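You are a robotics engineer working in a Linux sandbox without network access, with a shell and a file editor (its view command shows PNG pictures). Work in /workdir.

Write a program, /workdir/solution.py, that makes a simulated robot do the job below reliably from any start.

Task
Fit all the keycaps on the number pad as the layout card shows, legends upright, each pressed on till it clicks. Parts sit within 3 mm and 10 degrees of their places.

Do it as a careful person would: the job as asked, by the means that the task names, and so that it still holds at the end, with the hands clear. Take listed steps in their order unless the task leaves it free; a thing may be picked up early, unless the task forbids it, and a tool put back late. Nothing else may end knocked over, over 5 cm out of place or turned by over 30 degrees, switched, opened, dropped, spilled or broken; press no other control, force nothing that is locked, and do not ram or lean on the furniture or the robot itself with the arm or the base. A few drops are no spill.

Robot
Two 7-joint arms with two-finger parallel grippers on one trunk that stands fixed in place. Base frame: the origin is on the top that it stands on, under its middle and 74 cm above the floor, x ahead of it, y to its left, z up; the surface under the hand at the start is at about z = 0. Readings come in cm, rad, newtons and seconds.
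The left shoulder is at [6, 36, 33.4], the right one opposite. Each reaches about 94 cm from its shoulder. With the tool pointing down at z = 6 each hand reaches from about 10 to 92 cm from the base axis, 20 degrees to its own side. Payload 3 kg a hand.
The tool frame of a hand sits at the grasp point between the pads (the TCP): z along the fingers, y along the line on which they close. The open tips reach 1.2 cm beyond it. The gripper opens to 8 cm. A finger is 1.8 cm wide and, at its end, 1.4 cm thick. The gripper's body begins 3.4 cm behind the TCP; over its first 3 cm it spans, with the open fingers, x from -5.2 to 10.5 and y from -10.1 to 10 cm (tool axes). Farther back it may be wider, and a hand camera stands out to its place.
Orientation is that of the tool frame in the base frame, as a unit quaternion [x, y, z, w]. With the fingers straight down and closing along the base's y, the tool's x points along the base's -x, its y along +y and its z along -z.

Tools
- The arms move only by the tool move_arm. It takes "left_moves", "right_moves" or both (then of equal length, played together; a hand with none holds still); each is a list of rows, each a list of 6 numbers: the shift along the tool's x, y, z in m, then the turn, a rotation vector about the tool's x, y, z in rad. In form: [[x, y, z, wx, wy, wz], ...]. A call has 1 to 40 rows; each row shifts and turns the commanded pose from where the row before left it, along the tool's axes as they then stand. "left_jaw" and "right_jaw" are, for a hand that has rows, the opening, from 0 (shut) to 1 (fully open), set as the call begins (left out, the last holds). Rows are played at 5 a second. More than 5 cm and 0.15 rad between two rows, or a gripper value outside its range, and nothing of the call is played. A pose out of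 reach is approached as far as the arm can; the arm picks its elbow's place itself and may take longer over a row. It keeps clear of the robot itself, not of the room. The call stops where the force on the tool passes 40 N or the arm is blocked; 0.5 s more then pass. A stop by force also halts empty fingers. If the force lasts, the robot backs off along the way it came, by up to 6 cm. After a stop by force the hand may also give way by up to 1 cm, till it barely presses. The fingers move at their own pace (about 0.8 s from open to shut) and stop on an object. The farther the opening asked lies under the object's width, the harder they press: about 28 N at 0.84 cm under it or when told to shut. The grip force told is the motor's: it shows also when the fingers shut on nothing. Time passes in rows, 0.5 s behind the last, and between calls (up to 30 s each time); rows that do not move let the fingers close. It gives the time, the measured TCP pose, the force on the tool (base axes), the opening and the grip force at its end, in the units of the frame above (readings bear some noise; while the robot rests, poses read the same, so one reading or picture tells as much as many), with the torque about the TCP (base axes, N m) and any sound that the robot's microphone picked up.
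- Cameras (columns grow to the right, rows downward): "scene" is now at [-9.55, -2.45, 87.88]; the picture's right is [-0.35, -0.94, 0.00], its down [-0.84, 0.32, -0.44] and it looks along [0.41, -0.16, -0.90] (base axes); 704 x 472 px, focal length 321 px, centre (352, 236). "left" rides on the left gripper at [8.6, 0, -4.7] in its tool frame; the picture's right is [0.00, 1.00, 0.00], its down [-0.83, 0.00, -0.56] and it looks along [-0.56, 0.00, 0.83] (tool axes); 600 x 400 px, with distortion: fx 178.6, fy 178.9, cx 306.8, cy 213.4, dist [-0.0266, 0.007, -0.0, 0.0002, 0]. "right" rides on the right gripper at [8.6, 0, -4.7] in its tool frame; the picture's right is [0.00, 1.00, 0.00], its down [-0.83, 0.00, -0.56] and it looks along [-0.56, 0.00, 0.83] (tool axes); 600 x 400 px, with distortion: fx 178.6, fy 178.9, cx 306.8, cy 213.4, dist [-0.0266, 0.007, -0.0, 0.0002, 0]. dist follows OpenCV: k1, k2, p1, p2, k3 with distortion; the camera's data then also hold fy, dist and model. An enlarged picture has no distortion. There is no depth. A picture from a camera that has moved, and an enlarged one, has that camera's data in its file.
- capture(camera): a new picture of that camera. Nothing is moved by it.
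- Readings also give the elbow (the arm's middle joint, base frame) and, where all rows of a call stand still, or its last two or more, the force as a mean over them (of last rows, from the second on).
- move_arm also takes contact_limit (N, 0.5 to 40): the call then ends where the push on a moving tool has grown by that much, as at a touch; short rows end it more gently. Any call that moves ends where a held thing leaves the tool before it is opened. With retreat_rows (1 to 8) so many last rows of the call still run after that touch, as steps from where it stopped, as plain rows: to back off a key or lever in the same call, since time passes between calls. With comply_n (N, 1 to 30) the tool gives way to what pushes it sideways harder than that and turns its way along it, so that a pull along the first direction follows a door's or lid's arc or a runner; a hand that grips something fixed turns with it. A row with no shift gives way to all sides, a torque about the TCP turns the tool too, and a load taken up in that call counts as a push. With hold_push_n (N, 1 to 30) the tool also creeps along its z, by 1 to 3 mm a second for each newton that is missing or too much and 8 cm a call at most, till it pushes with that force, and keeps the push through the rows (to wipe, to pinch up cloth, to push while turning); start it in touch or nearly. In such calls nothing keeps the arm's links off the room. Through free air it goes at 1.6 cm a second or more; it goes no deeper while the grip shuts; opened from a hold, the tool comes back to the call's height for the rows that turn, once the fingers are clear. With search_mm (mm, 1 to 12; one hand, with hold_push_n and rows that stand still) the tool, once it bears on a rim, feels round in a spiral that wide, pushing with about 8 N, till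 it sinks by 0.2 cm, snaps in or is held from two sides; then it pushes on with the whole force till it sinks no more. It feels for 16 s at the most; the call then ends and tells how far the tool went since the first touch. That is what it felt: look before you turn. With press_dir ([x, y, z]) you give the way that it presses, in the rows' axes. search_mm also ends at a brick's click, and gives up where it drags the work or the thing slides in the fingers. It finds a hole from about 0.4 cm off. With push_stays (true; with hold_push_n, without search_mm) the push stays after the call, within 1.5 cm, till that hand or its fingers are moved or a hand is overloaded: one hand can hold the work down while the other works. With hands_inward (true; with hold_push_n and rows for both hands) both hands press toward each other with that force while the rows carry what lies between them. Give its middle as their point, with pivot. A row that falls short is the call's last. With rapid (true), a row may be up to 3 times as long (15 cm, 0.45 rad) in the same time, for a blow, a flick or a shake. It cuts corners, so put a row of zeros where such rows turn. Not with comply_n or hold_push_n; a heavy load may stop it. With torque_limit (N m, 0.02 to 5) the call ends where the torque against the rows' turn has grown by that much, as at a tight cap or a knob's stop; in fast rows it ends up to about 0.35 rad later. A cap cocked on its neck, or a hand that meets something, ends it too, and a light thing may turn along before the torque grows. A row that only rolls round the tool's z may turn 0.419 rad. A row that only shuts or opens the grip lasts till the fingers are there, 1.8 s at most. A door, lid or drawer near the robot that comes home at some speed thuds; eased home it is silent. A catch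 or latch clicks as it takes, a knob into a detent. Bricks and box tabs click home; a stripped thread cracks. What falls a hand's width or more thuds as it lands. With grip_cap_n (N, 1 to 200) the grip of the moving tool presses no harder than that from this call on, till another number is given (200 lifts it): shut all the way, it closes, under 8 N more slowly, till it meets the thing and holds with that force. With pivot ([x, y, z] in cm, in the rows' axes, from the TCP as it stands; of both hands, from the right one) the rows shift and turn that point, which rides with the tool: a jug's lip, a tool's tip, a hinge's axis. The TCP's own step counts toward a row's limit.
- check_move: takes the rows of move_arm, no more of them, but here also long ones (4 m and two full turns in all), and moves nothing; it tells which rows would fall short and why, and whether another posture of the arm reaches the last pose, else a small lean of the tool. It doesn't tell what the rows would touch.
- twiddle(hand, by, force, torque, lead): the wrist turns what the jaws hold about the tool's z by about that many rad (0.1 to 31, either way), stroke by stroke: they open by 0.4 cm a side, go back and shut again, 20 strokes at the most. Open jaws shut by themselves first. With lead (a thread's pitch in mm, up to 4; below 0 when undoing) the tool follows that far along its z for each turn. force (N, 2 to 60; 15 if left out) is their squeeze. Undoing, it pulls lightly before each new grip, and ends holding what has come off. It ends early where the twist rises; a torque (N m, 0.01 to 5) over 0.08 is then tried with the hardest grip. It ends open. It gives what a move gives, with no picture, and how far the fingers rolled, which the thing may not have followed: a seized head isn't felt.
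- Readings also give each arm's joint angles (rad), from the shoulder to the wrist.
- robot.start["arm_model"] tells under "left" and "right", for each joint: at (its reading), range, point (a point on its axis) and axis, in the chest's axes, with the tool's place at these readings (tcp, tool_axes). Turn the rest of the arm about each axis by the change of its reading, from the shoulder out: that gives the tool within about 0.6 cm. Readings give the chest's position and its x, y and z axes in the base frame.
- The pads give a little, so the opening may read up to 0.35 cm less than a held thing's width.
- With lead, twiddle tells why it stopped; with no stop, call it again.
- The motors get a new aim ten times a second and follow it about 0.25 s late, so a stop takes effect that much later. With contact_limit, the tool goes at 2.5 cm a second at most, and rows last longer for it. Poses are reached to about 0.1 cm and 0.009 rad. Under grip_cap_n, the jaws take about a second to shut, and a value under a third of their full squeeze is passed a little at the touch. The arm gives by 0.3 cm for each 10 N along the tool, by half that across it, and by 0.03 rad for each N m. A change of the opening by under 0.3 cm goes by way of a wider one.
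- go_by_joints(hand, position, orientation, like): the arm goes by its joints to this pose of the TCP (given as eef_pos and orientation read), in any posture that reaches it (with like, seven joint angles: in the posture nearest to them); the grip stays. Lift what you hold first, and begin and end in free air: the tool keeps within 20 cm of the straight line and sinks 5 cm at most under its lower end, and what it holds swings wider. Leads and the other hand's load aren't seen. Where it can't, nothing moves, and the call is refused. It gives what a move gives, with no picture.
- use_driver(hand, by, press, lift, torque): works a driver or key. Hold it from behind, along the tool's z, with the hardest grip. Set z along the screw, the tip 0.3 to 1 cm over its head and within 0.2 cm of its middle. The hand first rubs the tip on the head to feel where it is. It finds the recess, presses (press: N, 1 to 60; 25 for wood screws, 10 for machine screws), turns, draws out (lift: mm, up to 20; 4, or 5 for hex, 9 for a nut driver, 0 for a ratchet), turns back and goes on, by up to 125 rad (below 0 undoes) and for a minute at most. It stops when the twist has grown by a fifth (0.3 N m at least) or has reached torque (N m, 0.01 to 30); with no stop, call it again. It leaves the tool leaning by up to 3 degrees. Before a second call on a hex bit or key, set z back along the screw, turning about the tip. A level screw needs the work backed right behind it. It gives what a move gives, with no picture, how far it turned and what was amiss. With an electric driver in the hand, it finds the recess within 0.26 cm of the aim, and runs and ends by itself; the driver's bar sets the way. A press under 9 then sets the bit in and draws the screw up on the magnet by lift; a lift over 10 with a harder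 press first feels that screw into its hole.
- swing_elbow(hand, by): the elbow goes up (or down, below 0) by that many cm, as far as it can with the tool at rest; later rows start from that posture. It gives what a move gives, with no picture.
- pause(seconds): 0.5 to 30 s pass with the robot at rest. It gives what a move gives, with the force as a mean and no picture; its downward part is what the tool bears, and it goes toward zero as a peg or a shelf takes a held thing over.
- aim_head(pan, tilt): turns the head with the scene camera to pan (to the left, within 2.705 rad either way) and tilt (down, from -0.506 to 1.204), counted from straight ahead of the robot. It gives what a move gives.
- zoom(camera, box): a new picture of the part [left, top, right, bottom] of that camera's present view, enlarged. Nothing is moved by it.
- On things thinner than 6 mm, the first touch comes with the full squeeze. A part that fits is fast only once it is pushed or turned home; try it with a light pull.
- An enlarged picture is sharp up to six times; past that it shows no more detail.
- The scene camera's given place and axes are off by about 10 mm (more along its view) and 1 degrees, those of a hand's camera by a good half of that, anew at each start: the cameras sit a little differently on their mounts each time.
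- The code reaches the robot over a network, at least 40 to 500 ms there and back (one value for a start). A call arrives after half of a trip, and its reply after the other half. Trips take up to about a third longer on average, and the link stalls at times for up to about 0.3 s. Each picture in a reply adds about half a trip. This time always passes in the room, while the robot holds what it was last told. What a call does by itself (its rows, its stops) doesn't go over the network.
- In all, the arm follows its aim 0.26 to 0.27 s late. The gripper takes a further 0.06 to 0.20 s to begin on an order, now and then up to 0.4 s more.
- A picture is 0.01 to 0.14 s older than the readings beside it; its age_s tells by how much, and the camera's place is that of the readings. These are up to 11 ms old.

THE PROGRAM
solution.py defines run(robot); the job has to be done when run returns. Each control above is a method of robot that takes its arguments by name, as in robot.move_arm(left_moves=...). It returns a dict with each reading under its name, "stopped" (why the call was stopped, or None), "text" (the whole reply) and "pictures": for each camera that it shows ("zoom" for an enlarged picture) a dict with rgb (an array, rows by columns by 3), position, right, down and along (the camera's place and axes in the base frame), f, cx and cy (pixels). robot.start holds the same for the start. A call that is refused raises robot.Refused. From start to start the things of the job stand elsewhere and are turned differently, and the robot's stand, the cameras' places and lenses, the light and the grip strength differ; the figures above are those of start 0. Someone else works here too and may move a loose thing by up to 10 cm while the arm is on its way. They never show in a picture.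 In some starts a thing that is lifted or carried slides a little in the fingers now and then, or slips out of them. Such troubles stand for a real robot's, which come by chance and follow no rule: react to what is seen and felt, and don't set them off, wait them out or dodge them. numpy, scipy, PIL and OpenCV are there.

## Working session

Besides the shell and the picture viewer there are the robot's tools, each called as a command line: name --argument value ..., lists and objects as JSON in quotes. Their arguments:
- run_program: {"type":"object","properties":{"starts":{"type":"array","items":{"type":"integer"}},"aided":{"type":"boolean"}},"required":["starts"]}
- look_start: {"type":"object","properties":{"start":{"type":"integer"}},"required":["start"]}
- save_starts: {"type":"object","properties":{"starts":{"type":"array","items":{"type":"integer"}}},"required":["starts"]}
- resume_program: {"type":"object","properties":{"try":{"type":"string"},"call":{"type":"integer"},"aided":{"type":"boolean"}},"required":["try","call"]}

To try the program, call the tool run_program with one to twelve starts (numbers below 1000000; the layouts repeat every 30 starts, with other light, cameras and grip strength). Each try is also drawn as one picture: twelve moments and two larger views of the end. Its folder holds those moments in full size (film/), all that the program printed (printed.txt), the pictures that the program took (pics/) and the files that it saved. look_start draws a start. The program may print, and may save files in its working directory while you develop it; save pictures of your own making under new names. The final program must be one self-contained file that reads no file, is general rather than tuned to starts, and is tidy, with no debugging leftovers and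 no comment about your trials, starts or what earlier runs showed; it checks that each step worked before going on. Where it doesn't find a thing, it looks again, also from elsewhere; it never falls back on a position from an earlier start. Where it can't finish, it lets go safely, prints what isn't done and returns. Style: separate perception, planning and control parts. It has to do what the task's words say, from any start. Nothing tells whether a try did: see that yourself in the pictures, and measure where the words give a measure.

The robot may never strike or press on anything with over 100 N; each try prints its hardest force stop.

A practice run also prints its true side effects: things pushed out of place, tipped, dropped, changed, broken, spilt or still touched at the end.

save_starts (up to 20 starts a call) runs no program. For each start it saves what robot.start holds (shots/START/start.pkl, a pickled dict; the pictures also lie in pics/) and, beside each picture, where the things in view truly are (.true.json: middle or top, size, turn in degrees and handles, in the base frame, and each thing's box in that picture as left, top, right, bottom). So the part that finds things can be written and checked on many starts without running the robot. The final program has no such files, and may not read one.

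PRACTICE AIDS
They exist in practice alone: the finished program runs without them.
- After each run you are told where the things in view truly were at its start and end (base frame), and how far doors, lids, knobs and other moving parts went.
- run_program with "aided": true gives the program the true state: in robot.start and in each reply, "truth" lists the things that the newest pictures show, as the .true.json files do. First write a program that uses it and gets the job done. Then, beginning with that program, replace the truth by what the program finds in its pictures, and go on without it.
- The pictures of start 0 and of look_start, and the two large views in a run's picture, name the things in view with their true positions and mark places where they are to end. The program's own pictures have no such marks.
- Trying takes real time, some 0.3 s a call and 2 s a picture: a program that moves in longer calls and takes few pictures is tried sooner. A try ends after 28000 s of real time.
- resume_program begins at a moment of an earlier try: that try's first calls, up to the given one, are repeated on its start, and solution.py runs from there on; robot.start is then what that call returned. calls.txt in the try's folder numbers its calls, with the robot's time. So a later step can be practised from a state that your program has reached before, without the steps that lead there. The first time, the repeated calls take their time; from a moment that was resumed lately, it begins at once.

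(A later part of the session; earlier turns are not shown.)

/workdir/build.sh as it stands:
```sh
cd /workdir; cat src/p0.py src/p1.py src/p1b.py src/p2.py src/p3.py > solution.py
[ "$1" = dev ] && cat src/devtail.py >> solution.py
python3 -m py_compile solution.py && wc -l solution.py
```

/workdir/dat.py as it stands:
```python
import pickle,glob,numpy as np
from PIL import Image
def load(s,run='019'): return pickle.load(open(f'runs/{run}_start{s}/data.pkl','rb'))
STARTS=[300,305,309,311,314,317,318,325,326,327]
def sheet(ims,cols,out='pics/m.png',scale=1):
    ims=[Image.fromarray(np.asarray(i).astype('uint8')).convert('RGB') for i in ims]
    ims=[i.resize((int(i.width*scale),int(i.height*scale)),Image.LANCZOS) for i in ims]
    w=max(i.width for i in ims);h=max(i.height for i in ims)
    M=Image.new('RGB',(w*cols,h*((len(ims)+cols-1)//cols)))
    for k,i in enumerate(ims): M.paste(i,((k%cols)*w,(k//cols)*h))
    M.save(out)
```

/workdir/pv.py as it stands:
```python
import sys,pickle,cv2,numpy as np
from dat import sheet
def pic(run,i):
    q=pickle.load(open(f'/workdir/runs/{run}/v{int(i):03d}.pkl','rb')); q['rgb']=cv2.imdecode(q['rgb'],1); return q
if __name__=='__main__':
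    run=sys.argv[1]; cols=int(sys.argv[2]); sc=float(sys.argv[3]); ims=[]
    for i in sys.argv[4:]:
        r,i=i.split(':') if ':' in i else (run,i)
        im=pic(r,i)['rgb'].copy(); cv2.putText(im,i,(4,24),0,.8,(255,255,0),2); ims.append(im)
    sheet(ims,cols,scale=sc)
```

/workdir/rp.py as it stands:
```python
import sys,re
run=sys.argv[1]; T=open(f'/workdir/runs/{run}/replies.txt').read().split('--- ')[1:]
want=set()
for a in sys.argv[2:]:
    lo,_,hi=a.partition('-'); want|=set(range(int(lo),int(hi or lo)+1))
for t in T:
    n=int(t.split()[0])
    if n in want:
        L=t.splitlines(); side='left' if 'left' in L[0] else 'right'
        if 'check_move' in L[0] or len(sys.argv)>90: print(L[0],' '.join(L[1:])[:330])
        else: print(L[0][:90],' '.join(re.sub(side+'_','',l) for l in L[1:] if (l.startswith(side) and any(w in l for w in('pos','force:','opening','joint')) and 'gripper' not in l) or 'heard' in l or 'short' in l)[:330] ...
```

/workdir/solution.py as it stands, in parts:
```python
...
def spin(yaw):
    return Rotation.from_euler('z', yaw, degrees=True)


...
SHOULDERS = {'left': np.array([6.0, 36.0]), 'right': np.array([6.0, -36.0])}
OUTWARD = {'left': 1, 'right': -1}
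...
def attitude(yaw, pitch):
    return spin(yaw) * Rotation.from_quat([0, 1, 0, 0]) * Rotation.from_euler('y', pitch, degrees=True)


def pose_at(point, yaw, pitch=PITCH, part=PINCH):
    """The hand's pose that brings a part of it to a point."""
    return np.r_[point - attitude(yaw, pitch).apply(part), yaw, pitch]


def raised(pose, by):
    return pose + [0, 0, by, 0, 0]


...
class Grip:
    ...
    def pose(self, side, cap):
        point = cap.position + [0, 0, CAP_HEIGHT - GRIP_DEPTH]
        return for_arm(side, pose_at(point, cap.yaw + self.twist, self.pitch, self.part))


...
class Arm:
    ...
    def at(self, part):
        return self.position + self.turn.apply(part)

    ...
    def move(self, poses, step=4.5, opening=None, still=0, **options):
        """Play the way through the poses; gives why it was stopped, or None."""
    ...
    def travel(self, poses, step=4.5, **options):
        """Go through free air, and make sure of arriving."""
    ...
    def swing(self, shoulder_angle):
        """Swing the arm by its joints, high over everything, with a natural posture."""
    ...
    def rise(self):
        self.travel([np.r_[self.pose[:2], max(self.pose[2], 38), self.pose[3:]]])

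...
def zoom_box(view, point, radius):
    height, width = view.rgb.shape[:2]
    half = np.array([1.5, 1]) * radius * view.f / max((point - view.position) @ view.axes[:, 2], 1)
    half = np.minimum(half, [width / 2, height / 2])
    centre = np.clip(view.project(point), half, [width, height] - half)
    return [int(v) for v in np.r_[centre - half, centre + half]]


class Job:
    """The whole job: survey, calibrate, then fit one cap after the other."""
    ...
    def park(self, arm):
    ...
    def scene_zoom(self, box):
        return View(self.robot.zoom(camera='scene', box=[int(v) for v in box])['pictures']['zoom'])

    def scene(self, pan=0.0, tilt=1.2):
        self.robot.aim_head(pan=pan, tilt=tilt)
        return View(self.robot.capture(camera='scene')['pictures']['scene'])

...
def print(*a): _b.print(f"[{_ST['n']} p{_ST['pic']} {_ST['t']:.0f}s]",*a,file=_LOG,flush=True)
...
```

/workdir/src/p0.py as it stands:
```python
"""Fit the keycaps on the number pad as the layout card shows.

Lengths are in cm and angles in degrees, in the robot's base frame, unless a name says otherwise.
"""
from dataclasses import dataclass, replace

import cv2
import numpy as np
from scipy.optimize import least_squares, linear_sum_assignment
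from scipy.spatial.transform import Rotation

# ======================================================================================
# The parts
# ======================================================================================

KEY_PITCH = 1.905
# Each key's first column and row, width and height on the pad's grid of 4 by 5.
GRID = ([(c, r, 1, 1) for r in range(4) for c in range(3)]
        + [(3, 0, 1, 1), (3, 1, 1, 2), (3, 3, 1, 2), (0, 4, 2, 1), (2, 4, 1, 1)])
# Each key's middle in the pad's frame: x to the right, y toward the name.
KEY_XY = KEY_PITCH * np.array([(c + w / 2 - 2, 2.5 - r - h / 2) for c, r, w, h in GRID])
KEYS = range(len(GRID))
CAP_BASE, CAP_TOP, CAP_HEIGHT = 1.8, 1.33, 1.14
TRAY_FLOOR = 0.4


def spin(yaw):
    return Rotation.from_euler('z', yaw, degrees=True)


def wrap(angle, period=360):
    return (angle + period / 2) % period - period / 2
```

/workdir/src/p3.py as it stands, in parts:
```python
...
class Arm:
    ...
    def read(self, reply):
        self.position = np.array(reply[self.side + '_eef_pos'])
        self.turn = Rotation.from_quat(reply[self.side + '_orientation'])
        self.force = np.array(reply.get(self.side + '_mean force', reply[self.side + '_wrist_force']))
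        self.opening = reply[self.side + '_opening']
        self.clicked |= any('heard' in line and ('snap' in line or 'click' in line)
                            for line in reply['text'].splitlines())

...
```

View /workdir/pics/m.png

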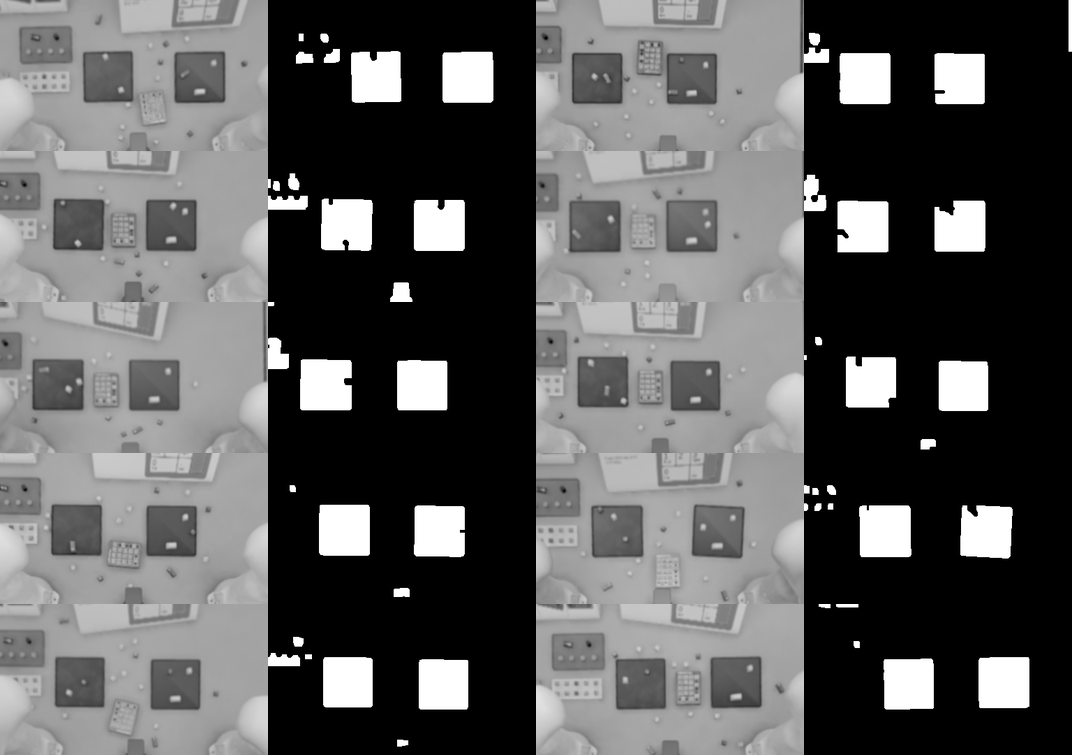

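```bash
cd /workdir; python3 rp.py 024_start7 19-20 | cut -c1-400; cat > src/x2.py <<'E'
import re
def _run(robot):
    job=Job(robot); L,R=job.arms['left'],job.arms['right']
    for a in (L,R): a.rise()
    for a in sorted((L,R),key=lambda a:-a.position[1]*OUTWARD[a.side]): job.park(a)
    def sw(arm,ang,r,like):
        b=ang*OUTWARD[arm.side]; pose=np.r_[SHOULDERS[arm.side]+spin(b).apply([r,0,0])[:2],40,b,0]
        rep=robot.go_by_joints(hand=arm.side,position=pose[:3].tolist(),orientation=attitude(*pose[3:]).as_quat().tolist(),like=[-np.radians(ang)]+like)
    sw(L,130,58,[.06,0,1.8,0,1.26,0])
    wide=job.scene()
    R.swing(0); R.swing(0.9)
    R.travel([np.array([28,10,20,120,0.]),np.array([26,14,14,-55,45.])])
    tip=np.array([0,0,1.2]); P=np.r_[SHOULDERS['left']+spin(-60).apply([13,0,0])[:2],0]
    for yaw,pitch in ((-55,50),(-55,56),(-55,62),(-55,68),(-55,75)):
        try: R.travel([pose_at(P+[0,0,5],yaw,pitch,tip)],opening=2.2)
        except Setback as e: print(pitch,e); continue
        s=R.move([raised(R.pose,-5.2)],0.14,contact_limit=3)
        print(pitch,'tips centre z',R.at(tip).round(2),'low corner',min(R.at([x,0,1.2])[2] for x in(-.9,.9)).round(2),R.force,s and s[:40])
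        if pitch in(56,): job.scene_zoom(zoom_box(wide,np.array([16,20,5.]),14))
        R.move([raised(R.pose,4)],1)
E
sh build.sh dev; cat src/x2.py >> solution.py
```

```text
19 move_arm {'right_moves': 2, 'right_jaw': 0.275} eef_pos: [54.33, -38.76, 7.65] wrist_force: [0.7, -0.3, 0.6] opening: 2.27 joint angles: [-1.3, 0.719, 1.061, 2.59, -2.861, 0.852, -0.803] right hand out of reach, approached as far as the arm can: row 1 (row 1: joint 5 at its end (1 is at the shoulder); short by 1.1 cm and 0.017 rad) right joints allow a turn about the tool's z
20 move_arm {'right_moves': 2, 'right_jaw': 0.275} eef_pos: [54.35, -38.74, 7.55] wrist_force: [0.6, -0.3, -0.3] opening: 2.27 joint angles: [-1.297, 0.717, 1.059, 2.587, -2.85, 0.845, -0.808] right hand out of reach, approached as far as the arm can: row 1 (row 1: joint 5 at its end (1 is at the shoulder); short by 1.0 cm and 0.017 rad) right joints allow a turn about the tool'
1290 solution.py
```

run_program --starts '[7]'

```text
start 7: the program ran to its end; ended at 77 s after 34 calls; force stops 0; side effects: none; picture: runs/025_start7/film.png
truly, at the start (base frame, cm): number pad middle [23.0, 2.9, 1.1], turned -95.0 degrees; num lock keycap middle [6.1, 11.6, 0.6], turned 6.0 degrees; slash keycap middle [35.7, 3.9, 0.6], turned -154.0 degrees; star keycap middle [25.7, -26.5, 0.6], turned -153.0 degrees; minus keycap middle [33.6, -0.4, 0.6], turned 158.0 degrees; seven keycap middle [34.6, -18.4, 1.0], turned -173.0 degrees; eight keycap middle [31.2, -6.8, 1.0], turned -141.0 degrees; nine keycap middle [36.5, 25.8, 1.0], turned 97.0 degrees; plus keycap middle [41.5, -17.6, 0.6], turned -177.0 degrees; four keycap middle [7.1, -9.0, 0.6], turned 9.0 degrees; five keycap middle [40.1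, -0.5, 0.6], turned 80.0 degrees; six keycap middle [21.9, 34.2, 0.6], turned 43.0 degrees; one keycap middle [41.5, 22.9, 0.6], turned 83.0 degrees; two keycap middle [22.7, -32.1, 0.6], turned 161.0 degrees; three keycap middle [10.6, 3.2, 0.6], turned 159.0 degrees; enter keycap middle [44.7, 9.7, 0.6], turned 165.0 degrees
truly, at the end (base frame, cm): number pad middle [23.0, 2.9, 1.1], turned -95.0 degrees; num lock keycap middle [6.1, 11.6, 0.6], turned 6.0 degrees; slash keycap middle [35.7, 3.9, 0.6], turned -154.0 degrees; star keycap middle [25.7, -26.5, 0.6], turned -153.0 degrees; minus keycap middle [33.6, -0.4, 0.6], turned 158.0 degrees; seven keycap middle [34.6, -18.4, 1.0], turned -173.0 degrees; eight keycap middle [31.2, -6.8, 1.0], turned -141.0 degrees; nine keycap middle [36.5, 25.8, 1.0], turned 97.0 degrees; plus keycap middle [41.5, -17.6, 0.6], turned -177.0 degrees; four keycap middle [7.1, -9.0, 0.6], turned 9.0 degrees; five keycap middle [40.1, -0.5, 0.6], turned 80.0 degrees; six keycap middle [21.9, 34.2, 0.6], turned 43.0 degrees; one keycap middle [41.5, 22.9, 0.6], turned 83.0 degrees; two keycap middle [22.7, -32.1, 0.6], turned 161.0 degrees; three keycap middle [10.6, 3.2, 0.6], turned 159.0 degrees; enter keycap middle [44.7, 9.7, 0.6], turned 165.0 degrees
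```

```bash
cd /workdir; grep -v STOP runs/025_start7/log.txt | cut -c1-130; python3 pv.py 025_start7 1 1 2
```

```text
[16 p1 41s] 50 tips centre z [12.52 24.79  0.71] low corner 0.02 [ 0.7 -0.6  0.3] stopped in row 35 (right hand): the forc
[20 p1 51s] 56 tips centre z [12.51 24.81  1.14] low corner 0.39 [-0.3  0.   0.6] stopped in row 30 (right hand): the forc
[25 p2 61s] 62 tips centre z [12.45 24.74  1.96] low corner 1.16 [-0.7  0.4  0. ] stopped in row 25 (right hand): the forc
[29 p2 69s] 68 tips centre z [12.5  24.75  2.72] low corner 1.89 [-0.1  0.5 -0.2] stopped in row 18 (right hand): the forc
[33 p2 76s] 75 tips centre z [12.55 24.72  3.55] low corner 2.68 [0.1 0.  0.7] stopped in row 12 (right hand): the forc
[34 p2 77s] real 43
```

View /workdir/pics/m.png

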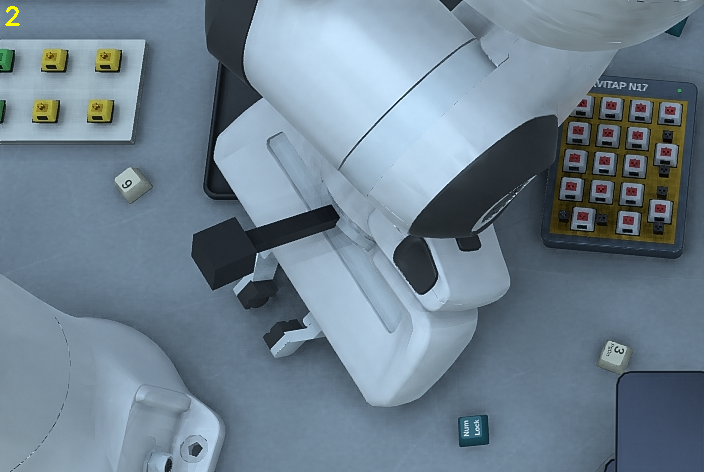

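```bash
cd /workdir; python3 rp.py 025_start7 13-20 33 | cut -c1-230; python3 - <<'E'
import re,numpy as np
from scipy.optimize import least_squares
exec(open('/workdir/src/p0.py').read())
def attitude(yaw, pitch): return spin(yaw) * Rotation.from_quat([0, 1, 0, 0]) * Rotation.from_euler('y', pitch, degrees=True)
D=[]
for l in open('/workdir/runs/022_start0/log.txt').readlines()[11:20]:
    l=l.split(']',1)[1]; m=re.match(r' (\S+) (\S+) (.*)',l); b,d=float(m[1]),float(m[2])
    if b!=-50: continue
    for pitch,g in zip((-18,-10,0,15),m[3].split(' | ')):
        for i,off in enumerate((-40,-20,0,20,40)):
            c=g[5*i:5*i+5]
            if c[-1]=='?' and float(c[:4])>0.55: D.append((d+float(c[:4]),180+off,pitch))
for l in open('/workdir/runs/023_start0/log.txt').readlines()[1:13]:
    l=l.split(']',1)[1]; m=re.match(r' (\S+) (\S+) (.*)',l); b,d=float(m[1]),float(m[2])
    if b!=-50: continue
    for pitch,g in zip((25,35,45,55),m[3].split('|')):
        for i,off in enumerate((-50,-25,0,25,50)):
            c=g[6*i:6*i+6]
            if c[4]=='b': D.append((d+float(c[:4])*.85,off,pitch))
import collections
G=collections.defaultdict(list)
for d,y,p in D: G[p,abs(wrap(y,180))].append(round(d,1))
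for k in sorted(G): print(k,G[k])
E
```

```text
13 go_by_joints {'hand': 'right', 'position': [33.9724485721799, -0.7502890667632443, 40.0 eef_pos: [33.91, -0.66, 40.0] wrist_force: [0.2, 0.3, -0.5] opening: 8.02 joint angles: [0.867, -0.337, 0.031, 2.251, 0.009, 1.229, -0.005]
14 move_arm {'right_moves': 36} eef_pos: [26.06, 14.0, 14.09] wrist_force: [-0.1, -0.2, 0.3] opening: 8.02 joint angles: [1.023, 0.271, 0.047, 2.332, 1.417, 0.691, 0.796] right joints allow a turn about the tool's z of: [1.222, -4
15 move_arm {'right_moves': 6, 'right_jaw': 0.275} eef_pos: [12.97, 23.92, 5.84] wrist_force: [0.1, 0.2, -0.4] opening: 2.25 joint angles: [1.164, 0.595, 0.225, 2.084, 1.845, 0.527, 0.552] right joints allow a turn about the tool'
16 move_arm {'right_moves': 38, 'contact_limit': 3} eef_pos: [13.05, 24.04, 1.48] wrist_force: [0.7, -0.6, 0.3] opening: 2.25 joint angles: [1.187, 0.707, 0.194, 2.021, 1.902, 0.55, 0.466] right joints allow a turn about the tool'
17 move_arm {'right_moves': 4} eef_pos: [13.01, 23.98, 5.49] wrist_force: [0.8, -0.4, 0.2] opening: 2.25 joint angles: [1.176, 0.604, 0.211, 2.079, 1.85, 0.534, 0.548] right joints allow a turn about the tool's z of: [1.571, -4.18
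18 move_arm {'right_moves': 2, 'right_jaw': 0.275} eef_pos: [13.08, 23.9, 6.57] wrist_force: [-0.1, -0.6, 0.7] opening: 2.25 joint angles: [1.129, 0.588, 0.222, 2.108, 1.92, 0.639, 0.457] right joints allow a turn about the tool's
19 move_arm {'right_moves': 2, 'right_jaw': 0.275} eef_pos: [13.08, 23.89, 5.67] wrist_force: [-0.3, -0.2, -0.2] opening: 2.25 joint angles: [1.129, 0.611, 0.22, 2.096, 1.929, 0.641, 0.44] right joints allow a turn about the tool'
20 move_arm {'right_moves': 38, 'contact_limit': 3} eef_pos: [13.08, 24.0, 1.81] wrist_force: [-0.3, 0.0, 0.6] opening: 2.25 joint angles: [1.131, 0.712, 0.215, 2.042, 1.963, 0.651, 0.37] right joints allow a turn about the tool's
33 move_arm {'right_moves': 38, 'contact_limit': 3} eef_pos: [13.21, 23.77, 3.86] wrist_force: [0.1, 0.0, 0.7] opening: 2.25 joint angles: [0.951, 0.756, 0.281, 2.096, 2.009, 0.995, 0.201] right joints allow a turn about the tool'
(-18, 0.0) [13.9, 13.8]
(-18, 20.0) [14.1, 14.2, 14.1, 14.2]
(-18, 40.0) [14.1, 14.2, 14.1, 14.2]
(-10, 0.0) [14.8, 14.7]
(-10, 20.0) [15.2, 15.0, 15.1, 14.9]
(-10, 40.0) [14.6, 15.0, 14.7, 14.8]
(0, 0.0) [16.1, 15.9]
(0, 20.0) [16.4, 16.1, 16.1, 15.9]
(0, 40.0) [15.8, 16.9, 15.7, 17.1, 17.0]
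(15, 0.0) [18.2, 18.0]
(15, 20.0) [18.2, 18.2, 18.1, 18.0]
(15, 40.0) [18.9, 18.9, 20.0, 18.8, 20.1]
(25, 0.0) [16.7, 16.9, 17.0, 16.9]
(25, 25.0) [16.5, 16.6, 16.6, 16.6, 16.6, 16.6, 16.7, 16.8]
(25, 50.0) [14.8, 14.8, 14.8, 14.6, 14.7, 14.6]
(35, 0.0) [14.9, 14.8, 14.8]
(35, 25.0) [14.8, 14.8, 14.8, 14.8, 14.8, 14.7]
(35, 50.0) [14.4, 14.3, 13.7, 13.9]
(45, 0.0) [13.0, 13.0]
(45, 25.0) [13.2, 13.2, 13.1, 13.1]
(45, 50.0) [14.4, 14.4, 13.0, 13.0]
(55, 50.0) [14.3]
```

```bash
cd /workdir; grep -rh "stopped in" runs/02[0-5]*/replies.txt | sed 's/row [0-9]*/row N/; s/(left hand)\|(right hand)//' | cut -c1-330 | sort | uniq -c; grep -h -A14 "^--- 16 " runs/025_start7/replies.txt | cut -c1-200; python3 -c "
import json;print(json.load(open('shots/11/pics/000_scene.true.json'))['things'][:2])"
```

```text
      1 stopped in row N (right h
      1 stopped in row N : the force on the t
      1 stopped in row N : the force on the tool changed by as much as was asked; the co
      1 stopped in row N : the force on the tool changed by as much as was asked; the comma
      1 stopped in row N : the force on the tool changed by as much as was asked; the comman
      3 stopped in row N : the force on the tool changed by as much as was asked; the commanded
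      1 stopped in row N : the force on the tool changed by as much as was asked; the commanded 
      2 stopped in row N : the force on the tool changed by as much as was asked; the commanded p
      1 stopped in row N : the force on the tool changed by as much as was asked; the commanded pos
      1 stopped in row N : the force on the tool changed by as much as was asked; the commanded pose 
      1 stopped in row N : the held thing left the too
      1 stopped in row N : the held thing left the tool; the commanded pose 
      1 stopped in row N : the held thing left the tool; the commanded pose is now
      1 stopped in row N : the held thing left the tool; the commanded pose is now the meas
--- 16 move_arm {'right_moves': 38, 'contact_limit': 3}
t: 41.0
left_eef_pos: [-31.29, 80.41, 39.95]
left_orientation: [0.906, -0.423, 0.001, 0.0]
left_wrist_force: [0.3, 0.3, 0.0]
left_moment: [0.01, -0.03, -0.01]
left_opening: 7.99
left_gripper_force: 0.0
left_joint angles: [-2.065, 0.061, -0.211, 1.819, 0.016, 1.265, -0.01]
left_elbow: [-0.2, 44.32, 64.56]
right_eef_pos: [13.05, 24.04, 1.48]
right_orientation: [0.416, 0.804, 0.195, -0.377]
right_wrist_force: [0.7, -0.6, 0.3]
right_moment: [-0.01, 0.0, 0.0]
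right_opening: 2.25
[{'name': 'number pad', 'centre': [27.8, 8.5, 1.1], 'size': [9.0, 11.7, 2.2], 'yaw': -90.0, 'tilt': 0, 'foot_top_z': [0.0, 2.3], 'box': [353, 225, 388, 262]}, {'name': 'num lock keycap', 'centre': [40.6, 31.2, 0.6], 'size': [1.8, 1.8, 1.2], 'yaw': -3.0, 'tilt': 0, 'foot_top_z': [0.0, 1.2]}]
```

```bash
cd /workdir; grep -h "STOP" runs/025_start7/log.txt | head -1; grep -h "as much as was asked" runs/025_start7/calls.txt runs/025_start7/printed.txt | head -2 | cut -c1-500; grep -rh "as much as was asked" runs/*/log.txt | awk '{print length($0), $0}' | sort -rn | head -2 | cut -c1-600;  grep -rh "passed its limit" runs/*/log.txt runs/*/calls.txt | awk '{print length($0), $0}' | sort -rn | head -1 | cut -c1-600
```

```text
[16 p1 41s]    STOP stopped in row 35 (right hand): the force on the tool changed by as much as was asked; the commanded pose now lies on the row's line, as far along as 
174 [580 p108 711s]    STOP stopped in row 7 (right hand): the force on the tool changed by as much as was asked; the commanded pose now lies on the row's line, as far along as t
170 [38 p2 99s]    STOP stopped in row 38 (right hand): the force on the tool changed by as much as was asked; the commanded pose now lies on the row's line, as far along as 
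318 press cz 4.20 [29.39, 6.38, 4.32] F [1.5, 2.5, 0.9] o 0.59 ([29.3, 6.3, 2.5], [2.0, 3.1], 180.0, 0) ['heard: snap', 'stops so far: 2, the hardest at 40 N', 'stopped in row 3 (left hand): the force on the tool passed its limit at 40 N (the readings are from after the stop); the commanded pose is now the measured one']
```

```bash
cd /workdir; ls src; wc -l src/p*.py; mkdir -p old && cp src/p*.py src/devtail.py old/; ls runs | tail -3
```

```text
devtail.py
p0.py
p1.py
p1b.py
p2.py
p3.py
x1.py
x2.py
   33 src/p0.py
  320 src/p1.py
  157 src/p1b.py
  225 src/p2.py
  515 src/p3.py
 1250 total
023_start7
024_start7
025_start7
```

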